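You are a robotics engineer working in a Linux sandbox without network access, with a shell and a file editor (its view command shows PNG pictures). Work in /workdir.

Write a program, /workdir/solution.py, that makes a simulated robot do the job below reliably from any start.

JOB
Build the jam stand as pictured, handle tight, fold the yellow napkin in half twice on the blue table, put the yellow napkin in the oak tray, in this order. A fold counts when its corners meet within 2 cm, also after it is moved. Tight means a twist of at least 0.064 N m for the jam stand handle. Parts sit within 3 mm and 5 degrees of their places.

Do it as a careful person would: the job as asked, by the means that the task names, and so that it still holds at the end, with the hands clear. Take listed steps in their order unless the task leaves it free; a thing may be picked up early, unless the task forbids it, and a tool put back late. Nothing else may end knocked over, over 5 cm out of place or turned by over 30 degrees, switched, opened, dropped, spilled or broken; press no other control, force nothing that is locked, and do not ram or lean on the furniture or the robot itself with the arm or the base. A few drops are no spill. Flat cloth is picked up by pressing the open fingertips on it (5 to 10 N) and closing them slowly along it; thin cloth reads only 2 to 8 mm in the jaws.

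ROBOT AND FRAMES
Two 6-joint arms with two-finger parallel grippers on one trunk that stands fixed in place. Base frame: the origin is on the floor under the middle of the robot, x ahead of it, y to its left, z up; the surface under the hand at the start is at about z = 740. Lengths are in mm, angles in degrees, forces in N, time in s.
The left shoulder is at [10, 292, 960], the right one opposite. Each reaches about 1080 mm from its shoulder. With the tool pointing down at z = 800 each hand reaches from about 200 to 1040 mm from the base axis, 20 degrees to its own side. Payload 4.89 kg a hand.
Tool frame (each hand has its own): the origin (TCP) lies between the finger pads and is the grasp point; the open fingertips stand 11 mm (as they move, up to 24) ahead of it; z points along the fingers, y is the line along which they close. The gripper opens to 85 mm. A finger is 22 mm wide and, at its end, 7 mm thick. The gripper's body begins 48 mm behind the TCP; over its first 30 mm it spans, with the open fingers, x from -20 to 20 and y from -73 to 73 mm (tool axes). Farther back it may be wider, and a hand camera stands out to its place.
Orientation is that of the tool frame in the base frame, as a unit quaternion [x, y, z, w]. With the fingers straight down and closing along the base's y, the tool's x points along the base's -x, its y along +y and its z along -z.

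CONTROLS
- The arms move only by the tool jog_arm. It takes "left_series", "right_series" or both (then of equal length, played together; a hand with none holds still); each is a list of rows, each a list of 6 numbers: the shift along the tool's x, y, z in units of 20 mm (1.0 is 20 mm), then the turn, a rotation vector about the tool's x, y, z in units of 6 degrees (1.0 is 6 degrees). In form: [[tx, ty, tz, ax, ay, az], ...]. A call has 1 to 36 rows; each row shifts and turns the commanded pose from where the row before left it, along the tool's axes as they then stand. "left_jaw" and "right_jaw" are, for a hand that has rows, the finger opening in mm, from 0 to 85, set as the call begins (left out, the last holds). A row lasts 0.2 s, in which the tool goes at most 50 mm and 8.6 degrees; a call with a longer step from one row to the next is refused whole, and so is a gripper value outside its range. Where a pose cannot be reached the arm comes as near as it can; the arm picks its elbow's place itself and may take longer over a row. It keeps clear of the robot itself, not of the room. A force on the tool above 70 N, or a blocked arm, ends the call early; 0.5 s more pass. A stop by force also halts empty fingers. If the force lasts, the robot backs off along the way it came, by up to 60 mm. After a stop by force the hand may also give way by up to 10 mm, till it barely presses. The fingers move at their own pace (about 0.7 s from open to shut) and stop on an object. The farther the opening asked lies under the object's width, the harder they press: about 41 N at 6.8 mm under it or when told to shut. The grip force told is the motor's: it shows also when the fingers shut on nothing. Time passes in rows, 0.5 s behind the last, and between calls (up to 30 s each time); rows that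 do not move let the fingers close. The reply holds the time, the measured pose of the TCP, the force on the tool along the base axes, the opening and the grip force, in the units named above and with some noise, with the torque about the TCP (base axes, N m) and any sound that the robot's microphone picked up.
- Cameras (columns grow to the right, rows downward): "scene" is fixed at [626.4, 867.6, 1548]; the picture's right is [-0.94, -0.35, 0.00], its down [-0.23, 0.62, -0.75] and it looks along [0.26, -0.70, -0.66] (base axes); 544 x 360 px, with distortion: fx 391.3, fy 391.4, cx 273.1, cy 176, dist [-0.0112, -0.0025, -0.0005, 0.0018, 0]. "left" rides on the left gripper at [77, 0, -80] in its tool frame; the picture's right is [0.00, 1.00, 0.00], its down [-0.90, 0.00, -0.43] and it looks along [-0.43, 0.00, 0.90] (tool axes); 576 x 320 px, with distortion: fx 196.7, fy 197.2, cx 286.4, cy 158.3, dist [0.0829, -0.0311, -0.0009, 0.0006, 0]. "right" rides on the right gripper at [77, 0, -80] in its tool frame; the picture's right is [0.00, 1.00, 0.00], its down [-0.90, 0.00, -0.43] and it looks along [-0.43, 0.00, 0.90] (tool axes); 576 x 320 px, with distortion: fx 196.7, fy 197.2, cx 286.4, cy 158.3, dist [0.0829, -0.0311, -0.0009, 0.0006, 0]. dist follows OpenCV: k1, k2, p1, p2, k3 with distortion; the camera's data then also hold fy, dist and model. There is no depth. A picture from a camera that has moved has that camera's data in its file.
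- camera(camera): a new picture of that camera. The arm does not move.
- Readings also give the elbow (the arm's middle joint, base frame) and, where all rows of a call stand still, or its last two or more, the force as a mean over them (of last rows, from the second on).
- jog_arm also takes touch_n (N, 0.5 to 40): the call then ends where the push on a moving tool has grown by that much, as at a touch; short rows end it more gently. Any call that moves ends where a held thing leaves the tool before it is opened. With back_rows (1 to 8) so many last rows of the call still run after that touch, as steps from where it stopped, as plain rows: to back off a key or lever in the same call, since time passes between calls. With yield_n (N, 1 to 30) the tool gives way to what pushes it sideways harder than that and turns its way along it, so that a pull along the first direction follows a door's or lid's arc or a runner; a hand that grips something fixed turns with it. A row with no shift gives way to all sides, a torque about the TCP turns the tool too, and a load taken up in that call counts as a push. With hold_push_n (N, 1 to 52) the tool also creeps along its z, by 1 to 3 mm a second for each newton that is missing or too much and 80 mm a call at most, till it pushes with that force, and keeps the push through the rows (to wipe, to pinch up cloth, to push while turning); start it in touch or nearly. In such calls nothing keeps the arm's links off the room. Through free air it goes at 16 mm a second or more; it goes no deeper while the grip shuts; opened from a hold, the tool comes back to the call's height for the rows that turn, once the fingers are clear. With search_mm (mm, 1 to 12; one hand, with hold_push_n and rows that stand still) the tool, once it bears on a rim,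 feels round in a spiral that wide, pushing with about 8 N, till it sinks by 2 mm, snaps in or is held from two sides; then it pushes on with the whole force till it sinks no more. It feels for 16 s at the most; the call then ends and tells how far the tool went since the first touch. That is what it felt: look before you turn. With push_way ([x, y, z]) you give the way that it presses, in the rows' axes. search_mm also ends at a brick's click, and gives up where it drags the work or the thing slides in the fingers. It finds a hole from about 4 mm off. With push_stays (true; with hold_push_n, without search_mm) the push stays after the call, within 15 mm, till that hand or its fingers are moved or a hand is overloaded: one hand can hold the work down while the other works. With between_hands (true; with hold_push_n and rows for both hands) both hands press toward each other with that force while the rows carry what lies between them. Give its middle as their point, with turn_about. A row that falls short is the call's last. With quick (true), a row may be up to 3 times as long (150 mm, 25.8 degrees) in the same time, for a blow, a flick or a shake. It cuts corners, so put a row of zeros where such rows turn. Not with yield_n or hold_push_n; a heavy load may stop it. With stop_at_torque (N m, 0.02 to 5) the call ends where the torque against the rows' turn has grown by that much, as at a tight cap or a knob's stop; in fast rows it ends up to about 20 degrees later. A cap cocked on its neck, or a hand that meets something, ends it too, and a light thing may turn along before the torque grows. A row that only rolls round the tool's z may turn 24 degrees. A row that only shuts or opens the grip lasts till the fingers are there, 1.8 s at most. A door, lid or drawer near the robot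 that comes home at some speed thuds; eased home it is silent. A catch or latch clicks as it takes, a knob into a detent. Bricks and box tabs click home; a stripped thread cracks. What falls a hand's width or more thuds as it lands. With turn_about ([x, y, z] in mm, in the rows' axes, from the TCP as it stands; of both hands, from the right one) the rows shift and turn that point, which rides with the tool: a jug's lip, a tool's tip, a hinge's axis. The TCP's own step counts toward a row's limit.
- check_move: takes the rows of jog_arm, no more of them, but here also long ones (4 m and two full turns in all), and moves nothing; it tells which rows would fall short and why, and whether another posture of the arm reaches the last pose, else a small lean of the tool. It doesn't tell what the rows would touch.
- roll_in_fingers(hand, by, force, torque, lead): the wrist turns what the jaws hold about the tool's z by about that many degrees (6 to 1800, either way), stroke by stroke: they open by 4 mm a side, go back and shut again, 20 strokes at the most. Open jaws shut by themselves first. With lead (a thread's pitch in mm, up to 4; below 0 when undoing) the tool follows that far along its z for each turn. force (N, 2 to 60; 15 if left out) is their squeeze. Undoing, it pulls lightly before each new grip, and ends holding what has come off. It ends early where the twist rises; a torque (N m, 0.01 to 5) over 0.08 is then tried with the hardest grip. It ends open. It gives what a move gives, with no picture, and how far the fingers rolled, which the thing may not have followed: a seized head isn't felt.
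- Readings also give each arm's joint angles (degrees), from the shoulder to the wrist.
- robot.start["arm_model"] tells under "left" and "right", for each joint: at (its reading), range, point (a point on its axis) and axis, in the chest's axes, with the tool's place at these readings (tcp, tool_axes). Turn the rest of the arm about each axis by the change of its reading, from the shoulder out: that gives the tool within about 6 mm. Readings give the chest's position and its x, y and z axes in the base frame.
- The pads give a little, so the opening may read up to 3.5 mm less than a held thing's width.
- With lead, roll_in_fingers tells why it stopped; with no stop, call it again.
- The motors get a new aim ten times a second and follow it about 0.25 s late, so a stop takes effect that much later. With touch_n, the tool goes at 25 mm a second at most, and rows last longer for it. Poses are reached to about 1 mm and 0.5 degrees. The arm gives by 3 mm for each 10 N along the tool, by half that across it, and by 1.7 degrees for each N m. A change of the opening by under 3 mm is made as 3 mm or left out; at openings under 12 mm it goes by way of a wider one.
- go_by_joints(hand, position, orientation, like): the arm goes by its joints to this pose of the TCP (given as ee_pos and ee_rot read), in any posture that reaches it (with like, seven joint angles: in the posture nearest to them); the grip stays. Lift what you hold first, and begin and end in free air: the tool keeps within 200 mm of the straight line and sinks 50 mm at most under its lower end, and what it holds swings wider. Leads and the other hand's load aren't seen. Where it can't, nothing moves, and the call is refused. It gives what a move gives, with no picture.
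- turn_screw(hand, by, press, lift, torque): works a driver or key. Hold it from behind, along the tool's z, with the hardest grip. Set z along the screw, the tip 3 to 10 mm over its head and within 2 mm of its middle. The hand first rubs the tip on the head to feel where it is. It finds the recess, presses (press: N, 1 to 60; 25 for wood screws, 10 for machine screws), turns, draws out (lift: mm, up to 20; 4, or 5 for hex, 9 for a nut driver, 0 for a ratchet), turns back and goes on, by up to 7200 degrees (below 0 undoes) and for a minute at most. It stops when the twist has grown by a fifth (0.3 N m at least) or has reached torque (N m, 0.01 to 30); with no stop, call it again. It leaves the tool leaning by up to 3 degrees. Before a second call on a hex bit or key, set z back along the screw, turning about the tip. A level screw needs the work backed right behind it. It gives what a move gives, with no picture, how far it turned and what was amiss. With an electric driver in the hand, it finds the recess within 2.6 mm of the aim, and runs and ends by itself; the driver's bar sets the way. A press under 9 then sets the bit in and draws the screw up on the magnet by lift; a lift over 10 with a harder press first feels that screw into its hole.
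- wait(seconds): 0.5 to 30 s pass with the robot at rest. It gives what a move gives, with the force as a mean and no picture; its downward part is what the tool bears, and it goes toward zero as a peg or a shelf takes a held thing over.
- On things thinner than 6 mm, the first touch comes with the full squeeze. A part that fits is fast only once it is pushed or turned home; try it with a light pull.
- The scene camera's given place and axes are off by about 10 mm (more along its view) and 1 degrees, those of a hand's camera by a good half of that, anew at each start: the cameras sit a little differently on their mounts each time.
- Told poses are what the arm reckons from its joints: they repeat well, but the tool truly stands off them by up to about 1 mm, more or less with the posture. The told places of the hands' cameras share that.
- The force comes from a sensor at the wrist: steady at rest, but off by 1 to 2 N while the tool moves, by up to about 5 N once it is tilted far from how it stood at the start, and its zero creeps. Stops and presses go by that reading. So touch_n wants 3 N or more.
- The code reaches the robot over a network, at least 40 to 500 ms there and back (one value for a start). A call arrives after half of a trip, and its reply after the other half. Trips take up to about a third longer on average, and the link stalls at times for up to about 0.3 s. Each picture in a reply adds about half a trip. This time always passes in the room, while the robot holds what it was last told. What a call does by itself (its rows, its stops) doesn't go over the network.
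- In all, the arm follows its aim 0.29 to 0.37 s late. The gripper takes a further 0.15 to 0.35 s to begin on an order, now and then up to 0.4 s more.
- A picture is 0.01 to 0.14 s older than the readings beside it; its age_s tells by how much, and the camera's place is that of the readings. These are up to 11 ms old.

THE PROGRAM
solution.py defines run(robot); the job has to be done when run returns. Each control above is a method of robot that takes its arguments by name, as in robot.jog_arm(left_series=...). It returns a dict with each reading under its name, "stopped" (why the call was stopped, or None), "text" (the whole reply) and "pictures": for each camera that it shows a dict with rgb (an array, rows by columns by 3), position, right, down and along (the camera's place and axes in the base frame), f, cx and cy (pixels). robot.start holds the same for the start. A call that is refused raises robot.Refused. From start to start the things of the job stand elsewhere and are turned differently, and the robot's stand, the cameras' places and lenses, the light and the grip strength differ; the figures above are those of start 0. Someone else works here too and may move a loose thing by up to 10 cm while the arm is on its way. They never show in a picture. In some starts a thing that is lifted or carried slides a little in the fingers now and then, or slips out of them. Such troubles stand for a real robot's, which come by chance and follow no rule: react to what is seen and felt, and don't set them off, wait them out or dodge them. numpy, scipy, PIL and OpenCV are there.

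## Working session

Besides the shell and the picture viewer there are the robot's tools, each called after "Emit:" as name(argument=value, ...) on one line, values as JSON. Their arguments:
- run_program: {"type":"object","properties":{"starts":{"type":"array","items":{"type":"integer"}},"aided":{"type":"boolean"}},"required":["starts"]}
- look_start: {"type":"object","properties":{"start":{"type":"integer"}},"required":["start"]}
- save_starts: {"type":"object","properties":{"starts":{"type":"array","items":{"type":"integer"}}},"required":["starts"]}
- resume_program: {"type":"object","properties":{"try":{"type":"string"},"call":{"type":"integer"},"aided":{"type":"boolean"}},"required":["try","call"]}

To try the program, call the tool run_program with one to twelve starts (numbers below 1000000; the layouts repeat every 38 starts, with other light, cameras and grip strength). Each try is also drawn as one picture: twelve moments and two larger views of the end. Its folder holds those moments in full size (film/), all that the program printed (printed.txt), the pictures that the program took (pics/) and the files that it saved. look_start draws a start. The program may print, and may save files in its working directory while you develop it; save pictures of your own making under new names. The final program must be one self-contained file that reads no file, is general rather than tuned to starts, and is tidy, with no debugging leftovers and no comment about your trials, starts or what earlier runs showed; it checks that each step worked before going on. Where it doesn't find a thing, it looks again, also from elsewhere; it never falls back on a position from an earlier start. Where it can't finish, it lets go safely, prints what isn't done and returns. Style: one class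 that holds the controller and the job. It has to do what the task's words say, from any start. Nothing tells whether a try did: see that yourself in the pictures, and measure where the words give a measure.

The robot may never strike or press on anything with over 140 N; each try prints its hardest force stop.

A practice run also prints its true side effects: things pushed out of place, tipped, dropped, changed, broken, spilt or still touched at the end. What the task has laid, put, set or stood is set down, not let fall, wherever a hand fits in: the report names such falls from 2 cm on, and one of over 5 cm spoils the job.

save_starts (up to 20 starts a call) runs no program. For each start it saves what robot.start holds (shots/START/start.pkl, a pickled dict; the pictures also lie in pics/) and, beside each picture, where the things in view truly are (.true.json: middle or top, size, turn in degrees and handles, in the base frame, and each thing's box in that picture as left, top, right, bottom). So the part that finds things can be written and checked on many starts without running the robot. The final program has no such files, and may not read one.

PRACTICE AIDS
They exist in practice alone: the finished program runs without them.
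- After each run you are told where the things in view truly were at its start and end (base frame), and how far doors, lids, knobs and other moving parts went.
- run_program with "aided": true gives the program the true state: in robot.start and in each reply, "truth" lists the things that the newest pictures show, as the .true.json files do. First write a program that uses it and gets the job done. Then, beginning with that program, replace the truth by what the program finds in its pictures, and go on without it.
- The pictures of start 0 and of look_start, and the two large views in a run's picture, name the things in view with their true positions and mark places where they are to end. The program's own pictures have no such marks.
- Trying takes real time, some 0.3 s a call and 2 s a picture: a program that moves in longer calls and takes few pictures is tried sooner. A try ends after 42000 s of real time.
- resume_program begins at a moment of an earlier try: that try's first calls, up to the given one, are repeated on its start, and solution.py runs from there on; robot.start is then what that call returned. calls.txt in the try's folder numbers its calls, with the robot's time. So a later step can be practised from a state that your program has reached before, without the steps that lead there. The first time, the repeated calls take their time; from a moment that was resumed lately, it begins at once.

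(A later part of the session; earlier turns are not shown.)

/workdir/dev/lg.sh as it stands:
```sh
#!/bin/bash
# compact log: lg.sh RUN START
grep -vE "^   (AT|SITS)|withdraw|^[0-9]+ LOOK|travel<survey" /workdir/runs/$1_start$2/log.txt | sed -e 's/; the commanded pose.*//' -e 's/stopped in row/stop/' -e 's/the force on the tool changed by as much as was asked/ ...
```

```bash
cd /workdir; cat src/e_stand.py
```

```text
    # ---- Taking and setting parts ----

    def grip(self, name, foot, axes, width, source):
        """Shuts the right hand on a part and notes how the part sits in it."""
        self.stay(['right'], jaw=max(width - 11, 0))
        if abs(self.width('right') - width) > 3:
            raise self.Hitch(f'the {name} is not in the jaws')
        p, R = self.pose('right')
        self.held = SimpleNamespace(name=name, foot=(foot - p) @ R * (1, 0, 1), axes=R.T @ axes,
                                    width=width, source=source, taken=(p, R))
        if source != 'block':
            self.loose[source].sort(key=lambda place: apart(place, p))
            del self.loose[source][0]

    def check_held(self):
        if abs(self.width('right') - self.held.width) > 3.5:
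            raise self.Hitch(f'the {self.held.name} has slipped out')

    def release(self):
        """Opens the right hand and draws it back from the part."""
        held, self.held = self.held, None
        self.stay(['right'], jaw=held.width + 14)
        p, R = self.aim['right']
        self.go('right', p - 60 * (R[:, 2] if R[2, 2] > -0.8 else -UP), step=20)

    def take_standing(self, name, yaws, source, offset=(0, 0, 0), slant=np.eye(3)):
        """Takes a standing part from above, with whichever of the yaws leaves the hand most room."""
        height, opening, width = GRIPS[name]
        index = int(np.argmin([place[0] for place in self.loose[source]]))
        before = shifted(self.loose[source][index], offset)
        grip = before[:3] + height * slant[:, 2]
        for lean in range(0, 40, 3):
            tool = ry(-lean) @ DOWN
            choices = [slant @ rz(yaw) for yaw in yaws
                       if self.reaches('right', np.r_[grip[:2], max(960, grip[2] + 150)], slant @ rz(yaw) @ tool, 8)]
            if choices:
                break
        else:
            raise self.Hitch(f'the {name} is out of reach')
        room = self.room([(grip, axes @ tool) for axes in choices], opening, but=before)
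        axes = choices[np.argmax(np.minimum(room, 14) - np.arange(len(choices)) / 10)]
        self.travel(grip + 60 * UP, axes @ tool, jaw=opening)
        place = shifted(self.confirm(source, index), offset)
        axes = rz(wrap(place[3] - before[3], 180)) @ axes
        self.come_down(place[:3] + (height + lean / 6) * axes[:, 2], axes @ tool, opening)
        self.grip(name, place[:3], axes, width, source)
        self.go('right', self.aim['right'][0] + 22 * axes[:, 2], step=8)

    def come_down(self, p, R, opening):
        """Lowers the open right hand round a standing part."""
        if self.move({'right': [(p + 52 * UP, R), (p, R)]}, opening, step=5, touch_n=6):
            raise self.Hitch('the fingers met something on their way down')

    def lying_grip(self, name, place):
        """The best way to take a lying part. It is direct if the part can be stood up in that grip."""
        part, plans = LYING[name], []
        along = rz(place[3]) @ ry(-part.slope)[:, 0]
        point = place[:3] + part.height * UP + (part.grip - part.middle) * along
        indirect = [(pitch, flip) for pitch in (63, 76, 90, 104, 117) for flip in (0, 180)]
        for roll in range(-44, 45, 2):
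            down = spin(along, roll) @ unit(along * along[2] - UP)
            axes = np.c_[down, np.cross(along, down), along]
            for pitch, flip in [(part.pitch, 0)] + indirect:
                R, direct = axes @ ry(-pitch) @ DOWN @ rz(flip), (pitch, flip) == (part.pitch, 0)
                if direct:
                    cost = abs(roll) + 40 * (abs(roll) > 26)
                else:
                    cost = abs(roll) + 22 + abs(pitch - 90) / 3 + askew(R, self.aim['right'][1]) / 20
                plans.append(SimpleNamespace(point=point, R=R, axes=axes, roll=roll, direct=direct, cost=cost))
        room = np.min([self.room([(point - back * plan.R[:, 2], plan.R) for plan in plans], part.width + 11, but=place)
                       for back in (15, 55, 95)], 0)
        for k in np.argsort([plan.cost for plan in plans] + 8 * np.maximum(4 - room, 0)):
            if all(self.reaches('right', point - back * plans[k].R[:, 2], plans[k].R, 12) for back in (15, 95)):
                return plans[k]
        raise self.Hitch(f'the {name} is out of reach')

    def take_lying(self, name):
        """Takes a lying part so that it can be stood up. Where that can't be done as it lies,
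        lays it down anew, nearer by and across the arm, and tells so by returning False."""
        source, part = 'lying ' + name, LYING[name]
        plan = self.lying_grip(name, self.loose[source][0])
        for _ in range(3):
            self.travel(plan.point - 95 * plan.R[:, 2], plan.R, jaw=max(60, part.width + 20))
            plan = self.lying_grip(name, self.confirm(source))
            if askew(plan.R, self.aim['right'][1]) < 25:
                break
        else:
            raise self.Hitch(f'the {name} does not lie still')
        point, R, axes = plan.point, plan.R, plan.axes
        self.move({'right': [(point - 85 * R[:, 2], R), (point - (40 + part.width / 2) * R[:, 2], R)]},
                  jaw=1.1 * part.width + 10, step=15)
        self.go('right', point - 8 * R[:, 2], R, step=2.5, touch_n=4)
        if abs(plan.roll) > 14:
            self.stay(['right'], jaw=part.width + 4)
            self.go('right', point - 8 * R[:, 2], R, step=2, touch_n=3)
        p, R = self.pose('right')
        x, z = np.linalg.solve(np.array([UP, axes[:, 2]]) @ R[:, ::2], [point[2] - p[2], (point - p) @ axes[:, 2]])
        if z > self.tip(part.width) + 2:
            raise self.Hitch(f'the fingers did not get round the {name}')
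        turn = wrap(-90 - self.loose[source][0][3], 360)
        self.grip(name, p + R @ (x, 0, z) - part.grip * axes[:, 2], R @ plan.R.T @ axes, part.width, source)
        self.go('right', p - 50 * R[:, 2], R, step=15)
        if not plan.direct:
            self.put_aside([rz(turn + more) @ R for more in (0, -30, 30, -60, 60, -90, 90, 180)])
        return plan.direct

    def put_aside(self, turns):
        """Sets the held part down where the table is free, with the hand in the first of some turns that will do."""
        spots = []
        for rank, R in enumerate(turns):
            z = TABLE - np.vstack(self.held_bodies(np.zeros(3), R))[:, 2].min()
            next_grip = R @ self.held.axes @ ry(-LYING[self.held.name].pitch) @ DOWN
            points = np.mgrid[740:1010:20, -540:-200:25, z:z + 1].reshape(3, -1).T
            rooms = np.min([self.room([(p, S) for p in points], self.held.width + 14) for S in (R, next_grip)], 0)
            spots += [(min(room, 22) - apart(p, self.aim['right'][0]) / 25 - 6 * rank, p, R, next_grip)
                      for p, room in zip(points, rooms)]
        p, R = next(((p, R) for _, p, R, S in sorted(spots, key=lambda spot: -spot[0])
                     if self.reaches('right', p + 40 * UP, R)
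                     and self.reaches('right', p - 60 * S[:, 2] - (25, 0, 0), S)), self.held.taken)
        self.travel(p + 25 * UP, R)
        if self.touch_down(p, R, 18, 10) > 8:
            raise self.Hitch(f'the {self.held.name} does not come down on its foot')
        self.release()

    def holding_at(self, place, yaw):
        """The pose of the right hand that stands the held part upright at a place."""
        R = rz(yaw) @ self.held.axes.T
        return place[:3] - R @ self.held.foot, R

    def bring(self, offset, yaw, hover):
        """Carries the held part to above its seat, looks at the base again and gives the pose that seats it."""
        self.check_held()
        for _ in range(2):
            base = self.loose['base'][0]
            p, R = self.holding_at(shifted(base, offset), base[3] + yaw)
            self.travel(p + hover, R)
            self.check_held()
            try:
                base = self.confirm('base')
                return self.holding_at(shifted(base, offset), base[3] + yaw)
            except self.Hitch:
                self.find_base_again()
        raise self.Hitch('the base does not stay in its place')

    def find_base_again(self):
        """Looks for the base from higher up, with the held part out of the way."""
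        old = self.loose['base'][0]
        p, R = self.aim['right']
        self.go('right', self.raised('right', p, R, 1000))
        for shift in ((110, 0), (110, -100), (110, 100), (190, 0)):
            self.travel(np.r_[old[:2] + shift, 1020], DOWN)
            found = self.search(self.look('right'), 'base', old, 150)
            if found:
                self.loose['base'] = [found[0][2]]
                return
        raise self.Hitch('the base is not found')

    def touch_down(self, p, R, above, below):
        """Lowers the right hand past a pose until it bears on something. Tells how far above the pose that is."""
        start = self.aim['right'][0]
        self.move({'right': [(np.r_[start[:2], max(start[2], p[2] + above)], None), (p + above * UP, R)]}, step=12)
        self.go('right', p - below * UP, R, step=2, touch_n=5)
        self.check_held()
        return self.pose('right')[0][2] - p[2]

    @staticmethod
    def likeliest(pokes, depth):
        """Where a seat most likely is, from the spots at which a part came down and the heights at which it stopped.

        A part drops in within less than a millimetre of its seat's middle, and dips a little within about two.
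        """
        spots = np.mgrid[-8:8.1:0.2, -8:8.1:0.2].transpose(1, 2, 0)
        belief, rim = (1 + (spots ** 2).sum(2) / 5) ** -2.5, max(0.9 * depth, pokes[:, 2].max())
        for poke in pokes:
            off = np.linalg.norm(spots - poke[:2], axis=2)
            enters, dips = (1 / (1 + np.exp((off - reach) / blur)) for reach, blur in ((0.7, 0.12), (1.9, 0.35)))
            if poke[2] < rim - 0.78 * depth:
                belief *= enters + 0.001
            else:
                belief *= (1 - 0.95 * enters) * (dips + 0.02 if poke[2] < rim - 1 else 1 - 0.75 * dips)
        return spots.reshape(-1, 2)[gaussian_filter(belief, 2.5).argmax()]

    def seat(self, p, R):
        """Lowers the held part into its seat, feeling round for that as long as it lands on the rim."""
        depth, foot = DEPTHS[self.held.name], p + R @ self.held.foot
        spot, above, pokes = np.zeros(2), depth + 8, np.zeros((0, 3))
        for _ in range(18):
            height = self.touch_down(p + np.r_[spot, 0], R, above, 8)
            at, S = self.pose('right')
            slid = height - pokes[:, 2].max(initial=-depth)
            if slid > 2.5 and height - slid > 0.8 * depth and len(pokes) > 1:
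                pokes[:, 2] += slid
            pokes = np.vstack([pokes, np.r_[(at + S @ self.held.foot - foot)[:2], height]])
            if height < max(0.45 * depth, pokes[:, 2].max() - 0.78 * depth):
                return
            spot = self.likeliest(pokes, depth)
            above = max(pokes[:, 2].max() + 2.5, pokes[:, 2].min() + depth * (pokes[:, 2].min() < 0.75 * depth) + 1.5)
        raise self.Hitch(f'the {self.held.name} does not go into its seat')

    def put_back(self):
        """Sets down what the right hand still holds, where it was taken."""
        if self.held and abs(self.width('right') - self.held.width) < 3.5:
            p, R = self.held.taken
            self.travel(p + 30 * UP, R)
            if self.held.source == 'block':
                self.seat(p, R)
            else:
                self.touch_down(p, R, 22, 6)
            self.release()

    def withdraw(self, hand):
        """Lets go of whatever a hand touches, and takes it up and away."""
        self.stay([hand], jaw=min(self.width(hand) + 14, 85))
        p, R = self.aim[hand]
        p = p - 40 * R[:, 2] + 10 * UP
        with suppress(self.Hitch):
            self.move({hand: [(p, R), (self.raised(hand, p, R, 1000), R)]}, step=25)
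        p, R = self.park(hand)[0]
        self.send(self.robot.go_by_joints, [hand], hand=hand, position=p.tolist(),
                  orientation=Rotation.from_matrix(R).as_quat().tolist(),
                  like=list(self.robot.start[hand + '_joint angles']))

    def recover(self):
        """Frees both hands after a hitch and forgets where the loose parts were."""
        with suppress(self.Hitch):
            self.put_back()
        self.held = None
        for hand in HANDS:
            if np.linalg.norm(self.aim[hand][0] - self.park(hand)[0][0]) > 10:
                with suppress(self.Hitch):
                    self.withdraw(hand)
        self.loose = {form: [] for form in self.loose}

    # ---- The jam stand ----

    def stand_handle(self):
        """Stands the handle on the start of the stud's thread."""
        if self.take_lying('handle'):
            p, R = self.bring((0, 0, BASE_TOP + THREAD), 5 - self.loose['base'][0][3], (-12, 0, 32))
            error = self.touch_down(p + (0, 14, -THREAD), R, 14, 12)
            self.seat(p + error * UP, R)
            self.release()
            self.riders['base'].append(SEATS['base'][0])

    def tighten_handle(self):
        """Screws the handle down by its knob while the left hand holds the base."""
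        base = self.loose['base'][0]
        self.travel(base[:3] + 215 * UP, rz(30) @ DOWN, jaw=85)
        base = self.confirm('base')
        R = rz(-55) @ ry(-40) @ DOWN @ rz(-90)
        spot, via = shifted(base, (0, 50, RECESS_FLOOR))[:3], ((600, 60, 980), rz(20) @ DOWN)
        self.move({'left': [via, self.by_tips(spot + 90 * UP - 50 * R[:, 2], R), self.by_tips(spot + 22 * UP, R)]},
                  jaw=0)
        self.go('left', *self.by_tips(spot - 5 * UP, R), step=3, touch_n=4)
        self.stay(['left'], hold_push_n=12, push_stays=True, push_way=(-UP @ R).tolist())
        self.go('right', base[:3] + (BASE_TOP + THREAD + KNOB_AT - 3) * UP, jaw=45, step=20)
        self.stay(['right'], jaw=25)
        if self.width('right') < 26:
            self.riders['base'].clear()
            raise self.Hitch('the handle is not standing on its stud')
        for _ in range(2):
            self.send(self.robot.roll_in_fingers, ['right'], hand='right', by=1440, force=15, torque=0.1, lead=1.0)
            if self.reply['stopped']:
                break
        if 'rose to the torque' not in (self.reply['stopped'] or ''):
            raise self.Hitch('the handle does not get tight')
        self.tight = True
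        self.go('right', self.aim['right'][0] + 60 * UP, jaw=50, step=20)
        p = self.aim['left'][0]
        self.move({'left': [(p + 40 * UP, R), (p + 90 * UP - 50 * R[:, 2], R), via] + self.park('left')})

    def fit_part(self, name, offset):
        """Takes a pot, a lid or a spoon and sets it into its seat. A pot that has fallen over is only stood up."""
        if name == 'spoon' and self.riders['block']:
            yaw, rider = 0, min(self.riders['block'])
            slant, turned = self.stance('block', rider[1])
            self.take_standing(name, [self.loose['block'][0][3] + wrap(turned, 180)], 'block', rider[1], slant)
            self.riders['block'].remove(rider)
        elif name == 'spoon':
            yaw = -self.loose['base'][0][3]
            if offset[0] > 0:
                raise self.Hitch('a fallen spoon can not be brought into the far hole')
            if not self.take_lying(name):
                return
        elif self.loose[name]:
            yaw = -90 * np.sign(offset[1])
            self.take_standing(name, yaw / 6 * np.array([3, 4, 2, 5, 1, 6, 0, -1, -2, -3, -4, -5, -6]), name)
        else:
            if self.take_lying(name):
                self.put_aside([rz(yaw) @ self.held.axes.T for yaw in (0, -25, 25)])
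            return
        self.seat(*self.bring(offset, yaw, (DEPTHS[name] + 22) * UP))
        self.release()
        self.note_seated(self.look('right'), 'base', (name, offset))

    def straighten_spoon(self, offset):
        """Turns a seated spoon in its hole until its bowl is in line with the base.

        The bowl is taken by its faces, at its very top, where the shut fingers can pass the knob of the handle.
        """
        for _ in range(4):
            off = self.stance('base', offset)[1]
            if not off:
                return
            top = shifted(self.loose['base'][0], np.add(offset, (2 * np.sign(offset[0]), 0, 129)))
            last = -90 * np.sign(off)
            p, R = top[:3], rz(top[3] + np.clip(last + off, -35, 35)) @ DOWN
            self.travel(p + 60 * UP, R, jaw=40)
            self.come_down(p, R, 40)
            self.stay(['right'], jaw=0)
            self.go('right', p, rz(top[3] + last) @ DOWN)
            self.stay(['right'], jaw=14)
            self.go('right', p + 60 * UP, step=20)
        raise self.Hitch('a spoon can not be set in line with the base')

    def build_stand(self):
        """Looks at the parts and does the next step of the leaflet, until every part is seen in its seat."""
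        self.calibrate('right')
        hitches = 0
        for _ in range(32):
            try:
                self.survey(first=max(hitches - 1, 0))
                empty = [seat for seat in SEATS['base'] if seat not in self.riders['base']]
                if not empty:
                    for _, offset in SEATS['base'][-2:]:
                        self.straighten_spoon(offset)
                    return
                if empty[0][0] == 'handle':
                    self.stand_handle()
                elif not self.tight:
                    self.tighten_handle()
                else:
                    self.fit_part(*empty[0])
                hitches = 0
            except self.Hitch:
                hitches += 1
                if hitches == len(LOOKOUTS):
                    raise
                self.recover()
        raise self.Hitch('its parts do not come together')
```

```bash
cd /workdir; cat src/f_napkin.py src/g_run.py src/z_end.py; cat dev/build.sh dev/probe.py
```

```text
    # ---- The napkin ----

    def find_table_edge(self, views):
        """The x of the table's near edge, from the views that were taken above the table."""
        points = self.grid((600, self.napkin.centre[1]), 150, TABLE, 0.5)[:, ::20]
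        edges = []
        for view in views:
            blue, seen = self.sample(view, view.colours['table'], points)
            rise = gaussian_filter1d(blue, 4, axis=0, order=1)
            found = [points[i, j, 0] for j, i in enumerate(rise[:450].argmax(0))
                     if seen[max(i - 12, 0):i + 12, j].all() and rise[i, j] > 0.05]
            if len(found) > 8 and view.eye[0] > np.median(found) + 10:
                edges.append(np.median(found))
        if not edges:
            raise self.Hitch('the edge of the table is not found')
        return np.median(edges)

    def look_at_napkin(self, hand, centre, z=TABLE + 2):
        """The folded napkin, seen from above; from a second place too if it is not all in sight."""
        views = []
        for shift, distance in (((0, 0, 0), 300), ((60, 40 * SIDE[hand], 0), 330)):
            self.go(hand, *self.overlook(hand, np.r_[centre[:2], TABLE] + shift, distance), jaw=85)
            views.append(self.look(hand))
            napkin = self.cloth(views, centre, z)
            if napkin is not None and napkin.whole:
                break
        if napkin is None:
            raise self.Hitch('the napkin is not found')
        return napkin

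    def hems(self, napkin, point, yaw):
        """How far from a point the napkin's right and left hem are, along a line that is turned by yaw from y."""
        along, across = ((napkin.points - point[:2]) @ rz(yaw)[:2, :2]).T if napkin else np.zeros((2, 0))
        near = across[abs(along) < 10]
        if len(near) < 200:
            raise self.Hitch('the napkin is not where it should be')
        low, high = np.percentile(near, [2, 98])
        return low - (high - low) / 48, high + (high - low) / 48

    def pinch_up(self, points, turns):
        """Pinches flat cloth with each hand: gathers it while pressing on it, then shuts on it firmly."""
        hands = HANDS
        for force in (8, 10, 10):
            self.move({hand: [self.by_tips(points[hand] + height * UP, turns[hand], PINCH) for height in (70, 4)]
                       for hand in hands}, jaw=PINCH, step=30)
            self.stay(hands, rows=4, hold_push_n=force)
            self.stay(hands, jaw=7, rows=4, hold_push_n=force)
            self.stay(hands, jaw=0, rows=2)
            self.move({hand: [self.by_tips(points[hand] + 16 * UP, turns[hand])] for hand in hands}, step=8)
            hands = [hand for hand in hands if self.width(hand) < 0.8]
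            if not hands:
                return
        raise self.Hitch('the napkin can not be pinched up')

    def take_at_edge(self, y, R, least):
        """Shuts the left hand, from below and above, on all the layers that hang over the table's edge.

        The lower finger first feels for the side of the table, so that it can come up close beside it.
        """
        def lower_tip(x, z):
            return self.by_tips(np.array([x, y, TABLE + z]) + 31 * np.sign(R[2, 1]) * R[:, 1], R, 62)

        rim = self.table_edge - 11 * abs(R[0, 0])
        way = [lower_tip(rim - 57, 18), lower_tip(rim - 42, -23), lower_tip(rim - 5, -23)]
        self.move({'left': way}, jaw=62, step=30)
        if self.go('left', *lower_tip(rim + 5, -23), step=1.5, touch_n=3):
            rim = (self.pose('left')[0] - lower_tip(0, -23)[0])[0]
        for gap in (EDGE_GAP, 1):
            self.move({'left': [lower_tip(rim - gap, -23), lower_tip(rim - gap, -14)]})
            self.go('left', *self.by_tips((rim - gap, y, TABLE + 3), R), jaw=0, step=4)
            self.stay(['left'], rows=1)
            if self.width('left') >= least:
                return
            self.stay(['left'], jaw=30)
            self.move({'left': [lower_tip(rim - 57, 18), lower_tip(rim - 42, -23)]}, jaw=62, step=30)
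        raise self.Hitch('the corners of the napkin are not all in the jaws')

    def fold_once(self):
        """Lifts the napkin by its middle line and lays it down doubled, its corners just over the table's edge."""
        views = self.calibrate('left')
        self.napkin = self.cloth(views, self.aim['left'][0])
        self.table_edge = self.find_table_edge(views)
        turns = {hand: rz(-SIDE[hand] * 90) @ DOWN for hand in HANDS}

        def both(x, y, z, yaw=0, tilt=0):
            return {hand: self.by_tips((x, y, TABLE + z) + SIDE[hand] * half * rz(yaw)[:, 1],
                                       rz(yaw) @ ry(tilt) @ turns[hand]) for hand in HANDS}

        for _ in range(3):
            napkin, half = self.napkin, self.napkin.size[1] / 2 - INSET
            self.move({hand: [both(*napkin.centre[:2], 190, napkin.yaw)[hand]] for hand in HANDS}, jaw=85)
            views = [self.look(hand) for hand in HANDS]
            self.napkin = self.cloth(views, napkin.centre)
            if self.napkin is None:
                raise self.Hitch('the napkin is not found')
            if apart(self.napkin.centre, napkin.centre) < 5 and abs(self.napkin.yaw - napkin.yaw) < 1.2:
                break
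        else:
            raise self.Hitch('the napkin does not lie still')
        centre, yaw = (self.napkin.centre + napkin.centre) / 2, napkin.yaw
        edge, hang = self.table_edge, napkin.size[0] / 2 - GATHER
        left, right = (self.hems(self.cloth([view], centre), centre, yaw)[side] for view, side in zip(views, (1, 0)))
        (x, y, _), half = centre + (left + right) / 2 * rz(yaw)[:, 1], (left - right) / 2 - PINCH_INSET
        self.pinch_up({hand: np.array([x, y, TABLE]) + SIDE[hand] * half * rz(yaw)[:, 1] for hand in HANDS},
                      {hand: rz(yaw) @ turns[hand] for hand in HANDS})
        crest = edge - OVERHANG + hang
        for way, step in (([(x, y, hang + 25, yaw), (edge - 27, y, hang + 25)], 25),
                          ([(edge - 27, y, hang - 66), (edge + 23, y, hang - 81, 0, 7), (crest - 76, y, 44, 0, 20),
                            (crest, y, 9, 0, 25)], 15)):
            self.move({hand: [both(*stop)[hand] for stop in way] for hand in HANDS}, step=step)
            if min(map(self.width, HANDS)) < 0.8:
                raise self.Hitch('the napkin has slipped out')
        self.crest = np.array([[crest, y - half], [crest, y + half]])
        self.stay(['left'], jaw=25)
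        p, R = self.aim['left']
        self.move({'left': [(p - 25 * R[:, 2] + 10 * UP, R), (p + 90 * UP, R)]}, step=30)
        self.napkin = self.look_at_napkin('left', (edge + 80, y + 60))
        if self.napkin.size.min() > 0.62 * napkin.size[0]:
            raise self.Hitch('the napkin does not lie doubled')

    def fold_again(self):
        """Turns the right half over onto the left: the left hand leads its corners, the right hand its crease."""
        right, left = self.hems(self.napkin, (self.table_edge + 16, 0), 0)
        start, span, width = right + INSET, left - right - 2 * INSET + 4, self.crest[1, 1] - self.crest[0, 1] - 2
        level, upright = ry(-70) @ rz(-90) @ DOWN, rz(90) @ DOWN
        self.move({'left': [((640, right + 280, 880), ry(-30) @ rz(-60) @ DOWN),
                            ((560, right + 210, 830), ry(-60) @ rz(-90) @ DOWN)]}, jaw=62)
        self.take_at_edge(start, level, 0.8)
        ways = {hand: [] for hand in HANDS}
        for k in range(1, 17):
            angle = 180 * k / 16
            done, bulge = k / 32 + (1 - np.cos(np.radians(angle))) / 4, np.sin(np.radians(angle))
            z = TABLE + min(200 * np.sqrt(done * (1 - done)) if done < 0.5 else 100, 0.6 * (1 - done) * span)
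            corners = self.table_edge - 2 + 2 * done, start + span * done, z + 3 + 11 * done
            crease = np.r_[self.crest[0] + (-10 * min(1, k / 3) - 17 * bulge, width * done), z + 9 + 14 * bulge]
            lean = spin((1, -1, 0), 12 * done) @ ry(25 * max(0, 1 - k / 5))
            ways['left'].append(self.by_tips(corners, level @ rz(-angle)))
            ways['right'].append(self.by_tips(crease, lean @ rz(-angle) @ upright))
        self.move(ways, step=20)
        for hand, opening, way in (('left', 14, ((-35, 0, 0), (-50, 0, 60))),
                                   ('right', 22, ((0, 0, 30), (-40, -60, 100)))):
            self.stay([hand], jaw=opening)
            self.move({hand: [(self.aim[hand][0] + shift, None) for shift in way]}, step=15)
        self.napkin = self.look_at_napkin('right', (self.table_edge + 80, left - 110))
        if self.napkin.size.max() > 0.65 * (left - right):
            raise self.Hitch('the napkin does not lie in quarters')

    def find_tray(self):
        """The tray as the right hand sees it from the side, where it is out of the left hand's way."""
        for x, y, roll in ((850, 400, 42), (950, 400, 42), (750, 400, 42), (850, 300, 32)):
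            self.go('right', *self.overlook('right', (x, y, TABLE), 560, roll), jaw=85)
            found = self.search(self.look('right'), 'tray', (x, y), 250)
            if found:
                return found[0][2]
        raise self.Hitch('the tray is not found')

    def lay_in_tray(self):
        """Takes all four corners together, draws the napkin over the rim and lays it out in the tray."""
        y = self.hems(self.napkin, (self.table_edge + 16, 0), 0)[1] - 2 - INSET
        R = self.aim['left'][1]
        self.find_tray()
        self.go('left', (530, y, 820), R, jaw=50)
        self.take_at_edge(y, R, 2.3)
        raised, start = ry(-45) @ rz(90) @ DOWN, np.array([self.table_edge, y, TABLE])
        self.move({'left': [self.by_tips(start + (-6, 4, 28), raised),
                            self.by_tips(start + (45, 55, 66), rz(-30) @ raised)]}, step=15)
        tray = self.find_tray()
        corner, way_in, yaw = shifted(tray, (66, 66, 5))[:3], rz(45 + tray[3])[:, 0], tray[3]
        turns = [ry(-lean) @ rz(yaw) @ DOWN for lean in range(0, 45, 2)]
        R = next((R for R in turns if self.reaches('left', corner + 32 * UP, R, 38)), turns[-1])
        self.move({'left': [self.by_tips(corner - back * way_in + height * UP, R)
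                            for back, height in ((170, 66), (90, 30), (0, 8))]}, step=15)
        self.go('left', *self.by_tips(corner + 11 * UP, R, 14), jaw=14)
        self.stay(['left'], rows=2)
        self.move({'left': [self.by_tips(corner + shift - 30 * R[:, 2], R, 20)
                            for shift in (11 * UP + 8 * way_in, 90 * UP)]}, step=15)
        self.move({'right': self.park('right')})
        self.napkin = self.look_at_napkin('left', tray, TABLE + 8)
        if apart(self.napkin.centre, tray) > 50 or self.napkin.size.max() > 240:
            raise self.Hitch('the napkin does not lie folded inside the tray')
        self.move({'left': self.park('left')})

    # ---- The whole job ----

    def do(self):
        steps = {'building the jam stand': self.build_stand, 'the first fold': self.fold_once,
                 'the second fold': self.fold_again, 'laying the napkin in the tray': self.lay_in_tray}
        for done, step in enumerate(steps.values()):
            try:
                step()
            except self.Hitch as hitch:
                self.recover()
                print(f'Not done: {", ".join(list(steps)[done:])} ({hitch}).')
                return
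        print('The jam stand is built, and the napkin lies folded in the tray.')

def run(robot):
    Job(robot).do()
#!/bin/bash
cd /workdir
if [ "$1" = final ]; then cat src/*.py > solution.py; else cat src/[a-y]_*.py dev/probe.py > solution.py; fi
python -m py_compile solution.py && wc -l solution.py


# ======== development probe ========
import pickle, traceback, sys, copy
np.set_printoptions(precision=1, suppress=True, linewidth=220)
LOG = open('log.txt', 'w', buffering=1)
def log(*a): print(*a, file=LOG)
NAMES = dict(base='jam stand base', block='spoon block', lid='jam pot lid', marmalade='marmalade pot', raspberry='raspberry jam pot', handle='jam stand handle', tray='napkin tray', spoon='jam spoon')
NAMES.update({'lying ' + k: v for k, v in NAMES.items()})
def callers():
    f, out = sys._getframe(2), []
    while f:
        if f.f_code.co_name not in ('send', 'jog', 'move', 'go', 'stay', 'persist', 'do', 'run', 'build_stand', '<listcomp>', 'look') and isinstance(f.f_locals.get('self'), Job): out.append(f.f_code.co_name)
        f = f.f_back
    out = [x for i, x in enumerate(out) if i == 0 or x != out[i-1]]
    return '<'.join(out[:3])
class Probe(Job):
    n = 0; truth = []; calls = 0
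    def send(self, control, hands, **a):
        self.calls += 1
        try: Job.send(self, control, hands, **a)
        except self.Hitch as e: self.calls -= 1; log('REFUSED', callers(), e); raise
        l = self.reply
        extra = [x for x in l['text'].split('\n') if not x.startswith(('left_', 'right_', 'chest', 'time_s', 'left joints', 'right joints', 'stopped'))]
        for h in hands:
            log(self.calls, h[0].upper(), l['time_s'], callers(), l[h+'_ee_pos'], 'F', l.get(h+'_mean force', l[h+'_force']), 'w', l[h+'_width'], l[h+'_gripper_force'], (l['stopped'] or '').replace('\n', ' ')[:110], extra or '')
    def move(self, ways, *a, **k):
        r = Job.move(self, ways, *a, **k)
        for h in ways:
            d = self.pose(h)[0] - ways[h][-1][0]
            if not r and np.linalg.norm(d) > 4: log('   MISS', h, d)
        return r
    def stance(self, *a):
        r = Job.stance(self, *a); log('   STANCE', a, round(r[1], 1), round(askew(r[0], np.eye(3)), 1)); return r
    def look(self, hand):
        got = self.robot.camera(camera=hand); self.calls += 1; self.truth = got.get('truth') or []
        d = dict(got['pictures'][hand]); d['reply'] = {k: v for k, v in self.reply.items() if k != 'pictures'}; d['truth'] = self.truth
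        view = self.make_view(hand, got['pictures'][hand])
        d['state'] = copy.deepcopy({k: getattr(self, k) for k in ('mounting', 'blue', 'loose', 'riders', 'held', 'table_edge')})
        pickle.dump(d, open('p%03d_%s_%s.pkl' % (self.calls, hand, callers().replace('<', '-')), 'wb'))
        log(self.calls, 'LOOK', hand, callers())
        for t in self.truth:
            if t['name'] == 'yellow napkin' and self.table_edge:
                c = np.array(t['own_corners']); log('   NAP spread %.0f' % max(np.linalg.norm(a-b) for a in c for b in c), 'AD %.0f BC %.0f' % (np.linalg.norm(c[0]-c[3]), np.linalg.norm(c[1]-c[2])), c.astype(int).tolist(), t['top_z'])
        return view
    def true(self, name, place):
        T = [t for t in self.truth if t['name'] == NAMES[name]]
        if not T: return ''
        t = min(T, key=lambda t: apart(t.get('centre', t.get('top')), place))
        return 'off %s yaw %.1f z %s tilt %s' % (place[:2] - t.get('centre', t.get('top'))[:2], wrap(place[3] - t['yaw'] - 90, 90 if name == 'tray' else 180), t.get('foot_top_z'), t.get('tilt'))
    def refine(self, view, name, guess, **o):
        r = Job.refine(self, view, name, guess, **o)
        if sys._getframe(1).f_code.co_name != 'search' and 'survey' not in callers().split('<')[0]: log('   FIT', name, r[0], 'moved', r[0] - guess, 'sight %.2f match %.2f' % r[1:], self.true(name, r[0]))
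        return r
    def survey(self, **a):
        v = Job.survey(self, **a)
        for n, ps in self.loose.items():
            for p in ps: log('   AT', n, p, self.true(n, p))
        return v
    def cloth(self, *a, **k):
        r = Job.cloth(self, *a, **k); log('   CLOTH', r and (r.centre, round(r.yaw, 1), r.size, r.whole)); return r
    def solve_mounting(self, *a):
        r = Job.solve_mounting(self, *a); log('   MOUNT', r); return r
    def touch_down(self, *a, **k):
        r = Job.touch_down(self, *a, **k); log('   TOUCH %.1f' % r); return r
    def note_seated(self, view, carrier, seat):
        Job.note_seated(self, view, carrier, seat); log('   SITS', carrier, seat, seat in self.riders[carrier])
    def find_tray(self):
        r = Job.find_tray(self); log('   TRAY', r, self.true('tray', r)); return r
    def lying_grip(self, name, place):
        r = Job.lying_grip(self, name, place); log('   PLAN', name, place, r.direct, r.roll, round(r.cost)); return r
    def recover(self):
        log('HITCH', repr(sys.exc_info()[1])); Job.recover(self)
def run(robot):
    j = Probe(robot)
    try: j.do()
    except Exception: log('FAILED', traceback.format_exc()); print(traceback.format_exc()[-600:])
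    log('END', j.reply['time_s'])
```

```bash
cd /workdir; ls runs/038_start3010 | head -60; dev/lg.sh 038 3010 | head -120 | cut -c1-220
```

```text
calls.txt
film
film.png
log.txt
p002_right_calibrate.pkl
p004_right_calibrate.pkl
p006_right_calibrate.pkl
p008_right_calibrate.pkl
p010_right_calibrate.pkl
p012_right_calibrate.pkl
p015_right_survey.pkl
p017_right_survey.pkl
p019_right_confirm-take_lying-stand_handle.pkl
p025_right_confirm-bring-stand_handle.pkl
p037_right_survey.pkl
p039_right_confirm-tighten_handle.pkl
p044_right_survey.pkl
p046_right_confirm-tighten_handle.pkl
p060_right_survey.pkl
p062_right_survey.pkl
p064_right_confirm-tighten_handle.pkl
p077_right_survey.pkl
p079_right_confirm-take_lying-stand_handle.pkl
p086_right_survey.pkl
p088_right_survey.pkl
p090_right_confirm-take_lying-stand_handle.pkl
p101_right_survey.pkl
p103_right_confirm-take_lying-stand_handle.pkl
p109_right_confirm-bring-stand_handle.pkl
p125_right_survey.pkl
p127_right_confirm-tighten_handle.pkl
p132_right_survey.pkl
p134_right_confirm-tighten_handle.pkl
p148_right_survey.pkl
p150_right_survey.pkl
p152_right_confirm-tighten_handle.pkl
p165_right_survey.pkl
p167_right_survey.pkl
p169_right_survey.pkl
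p171_right_survey.pkl
p173_right_survey.pkl
p175_right_survey.pkl
p180_right_survey.pkl
p182_right_survey.pkl
p184_right_survey.pkl
p186_right_survey.pkl
p188_right_survey.pkl
p190_right_survey.pkl
p195_right_survey.pkl
p197_right_survey.pkl
p199_right_survey.pkl
p201_right_survey.pkl
p203_right_survey.pkl
p205_right_survey.pkl
pics
printed.txt
solution.py
1 L 3.2 calibrate [579.6, 329.7, 1040.7] F [-0.2, -0.4, 0.9] w 85.1 0.1 
1 calibrate [739.5, -59.7, 999.5] F [-0.1, -0.1, 0.0] w 85.1 0.2 
 CLOTH (array([827.1, 19.4, 742. ]), np.float64(6.9), array([351.4, 341.8]), np.False_)
3 calibrate [712.6, -10.2, 862.1] F [-0.8, -0.4, 0.4] w 85.1 0.1 
5 calibrate [782.1, -50.7, 872.2] F [-0.2, 0.0, 0.2] w 85.1 0.1 
7 calibrate [742.1, -70.5, 921.8] F [-0.1, -0.2, -0.1] w 85.1 0.0 
9 calibrate [721.9, -30.9, 862.1] F [0.6, -0.2, 0.3] w 85.1 0.1 
11 calibrate [752.5, 9.4, 881.8] F [-0.2, 0.2, -0.2] w 85.1 0.1 
13 calibrate [733.0, -40.5, 1001.8] F [0.2, 0.1, -0.1] w 85.1 0.2 
 MOUNT [-1.4 4.7 -1.1 -0.2 0.6 0.2]
 FIT handle [ 678.6 -336.3 762. -4.2] sight 0.87 match 0.17 
 FIT marmalade [ 677.6 -281.2 753. -4.2] sight 1.00 match 0.24 
 FIT raspberry [ 672.3 -396.4 753. -4.2] sight 1.00 match 0.20 
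 FIT lid [ 679.4 -293. 807. -4.2] sight 1.00 match 0.24 
 FIT lid [ 678.1 -387.4 807. -4.2] sight 0.92 match 0.22 
 FIT handle [ 673.7 -338.3 762. -4.2] sight 0.00 match 0.00 
 PLAN handle [ 962.6 -210.7 740. -97.9] True 0 0
18 travel<take_lying<stand_handle [958.6, -247.0, 843.3] F [0.0, 0.16, 0.47] w 60.5 0.0 
 FIT lying handle [ 962.5 -208.3 740. -97.2] sight 1.00 match 0.83 
 PLAN handle [ 962.5 -208.3 740. -97.2] True 0 0
20 take_lying<stand_handle [959.5, -230.9, 795.4] F [-0.2, 0.3, 0.8] w 19.8 0.0 
21 take_lying<stand_handle [960.9, -223.5, 766.0] F [-0.3, -0.1, 0.9] w 20.5 0.1 stop 15 : T
22 grip<take_lying<stand_handle [960.6, -224.3, 766.2] F [-0.13, 0.58, 0.57] w 9.9 42.6 
23 take_lying<stand_handle [959.0, -235.8, 813.7] F [0.0, 0.3, -1.0] w 9.9 43.0 
24 travel<bring<stand_handle [647.0, -337.7, 871.9] F [-1.12, -0.65, 0.06] w 9.9 43.4 
 FIT base [ 665.6 -336.3 740. -12.9] sight 0.21 match 0.79 
26 touch_down<stand_handle [652.0, -321.3, 850.8] F [-0.3, -1.6, -0.1] w 9.6 42.6 
27 touch_down<stand_handle [652.2, -321.3, 835.9] F [-0.7, -1.6, 0.8] w 9.6 42.6 stop 11 : T
 TOUCH -1.1
28 touch_down<seat<stand_handle [651.5, -335.5, 853.1] F [-0.8, -0.8, -0.6] w 9.6 43.3 
29 touch_down<seat<stand_handle [651.6, -335.3, 844.8] F [-0.7, -1.2, 0.7] w 9.6 42.7 stop 8 : T
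 TOUCH 5.9
30 touch_down<seat<stand_handle [651.9, -334.6, 847.8] F [-0.6, -1.6, -0.9] w 9.6 43.0 
31 touch_down<seat<stand_handle [651.9, -334.5, 844.8] F [-0.7, -1.1, 0.4] w 9.6 42.6 stop 5 : T
 TOUCH 5.9
32 touch_down<seat<stand_handle [650.2, -335.4, 847.1] F [-0.9, -1.3, -0.5] w 9.6 42.6 
33 touch_down<seat<stand_handle [650.0, -335.4, 835.9] F [-0.5, -1.4, 0.6] w 9.6 43.0 stop 10 : T
 TOUCH -3.0
34 release<stand_handle [649.9, -335.4, 835.9] F [-0.48, -1.09, 0.57] w 23.0 0.0 
35 release<stand_handle [593.3, -330.9, 854.3] F [-0.4, -1.3, -0.1] w 23.0 0.1 
38 travel<tighten_handle [666.4, -337.0, 955.7] F [-0.1, -0.11, -0.25] w 85.1 0.0 
 FIT base [ 666.3 -335.9 740. -13.4] sight 0.87 match 0.48 
HITCH Hitch('the base is no longer where it was')
 FIT marmalade [ 677.5 -281.1 753. -4.1] sight 1.00 match 0.25 
 FIT raspberry [ 675.6 -397.1 753. -4.1] sight 1.00 match 0.28 
 FIT lid [ 676.9 -293.3 807. -4.1] sight 0.80 match 0.25 
 FIT lid [ 677.5 -386.8 807. -4.1] sight 0.80 match 0.23 
45 travel<tighten_handle [674.2, -338.8, 955.2] F [0.01, -0.24, -0.02] w 85.1 0.1 
 FIT base [ 673.6 -337.9 740. -3.8] sight 0.87 match 1.00 
47 L 110.5 tighten_handle [666.9, -274.4, 792.9] F [0.7, -2.9, 0.6] w 0.0 34.2 
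48 L 113.0 tighten_handle [668.9, -275.2, 773.5] F [1.5, -3.1, 0.5] w 0.0 34.6 stop 9 (left hand): T
49 L 114.4 tighten_handle [668.7, -274.9, 773.3] F [-1.19, -0.51, 10.14] w 0.0 34.6 
50 tighten_handle [673.4, -338.5, 873.5] F [-0.3, 0.3, 0.5] w 45.1 0.1 
51 tighten_handle [673.5, -338.2, 873.6] F [-0.84, 0.83, 1.66] w 28.5 16.6 
52 tighten_handle [672.7, -337.5, 869.6] F [0.25, -0.14, 0.37] w 0.0 31.4 the grip shut on nothing ['fingers rolled: 370.0', 'strokes: 3']
HITCH Hitch('the handle does not get tight')
 FIT marmalade [ 676.8 -284.9 753. -3.7] sight 0.44 match 0.00 
 FIT raspberry [ 669.9 -390.7 753. -3.7] sight 0.98 match 0.00 
63 travel<tighten_handle [672.2, -338.4, 955.0] F [0.28, 0.05, 0.0] w 84.8 0.1 
 FIT base [ 673.5 -337.7 740. -3.9] sight 0.88 match 0.98 
65 L 192.5 tighten_handle [670.1, -274.8, 793.5] F [0.8, -2.7, 0.5] w 0.0 34.6 
66 L 195.0 tighten_handle [668.2, -274.8, 773.5] F [1.1, -3.6, 1.6] w 0.0 34.7 stop 10 (left hand): T
67 L 196.4 tighten_handle [668.0, -274.6, 773.4] F [-0.75, -1.83, 8.64] w 0.0 34.4 
68 tighten_handle [672.9, -337.7, 873.1] F [0.0, -0.4, 0.4] w 44.8 0.1 
69 tighten_handle [673.7, -337.8, 873.2] F [-0.05, -0.3, 0.38] w 25.0 0.1 
HITCH Hitch('the handle is not standing on its stud')
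 FIT handle [ 668.3 -339.4 762. -3.6] sight 1.00 match 0.26 
 FIT marmalade [ 674.7 -296.4 753. -3.6] sight 1.00 match 0.30 
 FIT raspberry [ 669.8 -390.6 753. -3.6] sight 1.00 match 0.00 
 FIT lid [ 676.4 -284.8 807. -3.6] sight 1.00 match 0.00 
 FIT lid [ 668.4 -391.2 807. -3.6] sight 1.00 match 0.24 
 PLAN handle [ 728.3 -360. 740. -20.7] False 0 33
78 travel<take_lying<stand_handle [695.4, -346.2, 833.8] F [-0.26, -0.56, 0.78] w 60.2 0.2 
 FIT lying handle [ 722.4 -367. 740. -13.6] sight 0.29 match 0.63 
 PLAN handle [ 722.4 -367. 740. -13.6] False -4 31
80 take_lying<stand_handle [721.4, -363.6, 794.4] F [-0.6, -0.2, 0.5] w 21.1 0.0 
81 take_lying<stand_handle [724.6, -364.6, 787.3] F [0.2, 0.1, 0.5] w 21.1 0.0 stop 6 : T
HITCH Hitch('the fingers did not get round the handle')
 FIT handle [ 669.3 -340.3 762. -4. ] sight 1.00 match 0.29 
 FIT raspberry [ 671. -382.7 753. -4. ] sight 1.00 match 0.22 
 PLAN handle [ 727. -369.6 740. -12.1] False 6 34
89 travel<take_lying<stand_handle [707.4, -375.3, 842.5] F [-0.41, -0.28, 0.34] w 60.5 0.0 
 FIT lying handle [ 729.4 -361.9 740. -20.3] sight 0.28 match 0.69 
 PLAN handle [ 729.4 -361.9 740. -20.3] False 0 32
91 take_lying<stand_handle [720.2, -357.9, 790.3] F [-0.5, -0.7, 0.5] w 20.5 0.1 
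92 take_lying<stand_handle [733.3, -363.2, 766.2] F [0.1, 0.0, 1.3] w 20.5 0.1 stop 14 : T
93 grip<take_lying<stand_handle [733.2, -363.3, 766.6] F [-0.1, -0.47, 1.36] w 9.6 42.5 
94 take_lying<stand_handle [708.9, -354.3, 808.8] F [-0.2, -0.7, -0.6] w 9.6 42.5 
95 travel<put_aside<take_lying [941.0, -290.1, 793.2] F [0.45, -1.16, -0.39] w 9.6 43.0 
96 touch_down<put_aside<take_lying [940.0, -289.6, 784.3] F [0.6, -1.1, -0.1] w 9.6 43.2 
97 touch_down<put_aside<take_lying [939.8, -289.7, 766.5] F [1.1, -1.0, 0.5] w 9.6 43.1 stop 13 : T
 TOUCH -0.2
98 release<put_aside<take_lying [939.8, -289.7, 766.5] F [0.64, -0.96, 0.33] w 24.0 0.1 
99 release<put_aside<take_lying [939.6, -290.3, 826.4] F [0.7, -1.1, 0.0] w 24.0 0.2 
 FIT handle [ 669.6 -339.7 762. -3.8] sight 0.70 match 0.27 
 PLAN handle [ 936.5 -275.7 740. -89.7] True 0 0
102 travel<take_lying<stand_handle [937.1, -311.1, 844.6] F [-0.14, 0.48, 0.07] w 60.5 0.1 
 FIT lying handle [ 935.9 -276.8 740. -89.1] sight 1.00 match 0.77 
 PLAN handle [ 935.9 -276.8 740. -89.1] True 0 0
104 take_lying<stand_handle [936.8, -300.7, 794.8] F [0.2, 0.1, 0.1] w 20.5 0.1 
105 take_lying<stand_handle [936.6, -292.4, 765.9] F [0.1, 0.5, 1.0] w 20.5 0.2 stop 15 : T
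106 grip<take_lying<stand_handle [936.6, -292.3, 766.1] F [0.09, 0.28, 0.62] w 9.6 42.3 
107 take_lying<stand_handle [936.3, -305.4, 814.1] F [-0.2, 0.5, -0.9] w 9.6 42.4 
108 travel<bring<stand_handle [648.0, -339.3, 870.7] F [-0.63, -1.33, -0.05] w 9.6 42.9 
 FIT base [ 665.6 -335.7 740. -13. ] sight 0.21 match 0.79 
110 touch_down<stand_handle [651.3, -320.7, 850.4] F [-0.5, -1.4, 0.1] w 9.6 43.1 
111 touch_down<stand_handle [651.6, -320.8, 835.7] F [-0.5, -1.4, 0.7] w 9.6 42.6 stop 11 : T
 TOUCH -0.7
112 touch_down<seat<stand_handle [651.8, -334.8, 852.6] F [-0.9, -1.0, -0.1] w 9.6 42.9 
113 touch_down<seat<stand_handle [651.6, -334.6, 844.5] F [-0.6, -1.6, 0.7] w 9.6 43.0 stop 7 : T
 TOUCH 5.8
114 touch_down<seat<stand_handle [650.8, -334.1, 847.1] F [-0.6, -1.3, -0.6] w 9.6 42.6 
115 touch_down<seat<stand_handle [651.2, -333.3, 844.5] F [-0.1, -1.3, 1.0] w 9.6 42.7 stop 4 : T
 TOUCH 5.8
116 touch_down<seat<stand_handle [650.9, -336.5, 847.0] F [-0.6, -0.9, -0.6] w 9.6 43.3 
117 touch_down<seat<stand_handle [650.4, -336.2, 844.5] F [-0.6, -1.8, 0.2] w 9.6 42.9 stop 5 : T
 TOUCH 5.8
118 touch_down<seat<stand_handle [653.1, -335.5, 846.9] F [-0.4, -1.4, -0.2] w 9.6 42.7 
119 touch_down<seat<stand_handle [653.1, -334.9, 844.7] F [0.0, -1.4, 0.2] w 9.6 42.5 stop 4 : T
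 TOUCH 6.0
```

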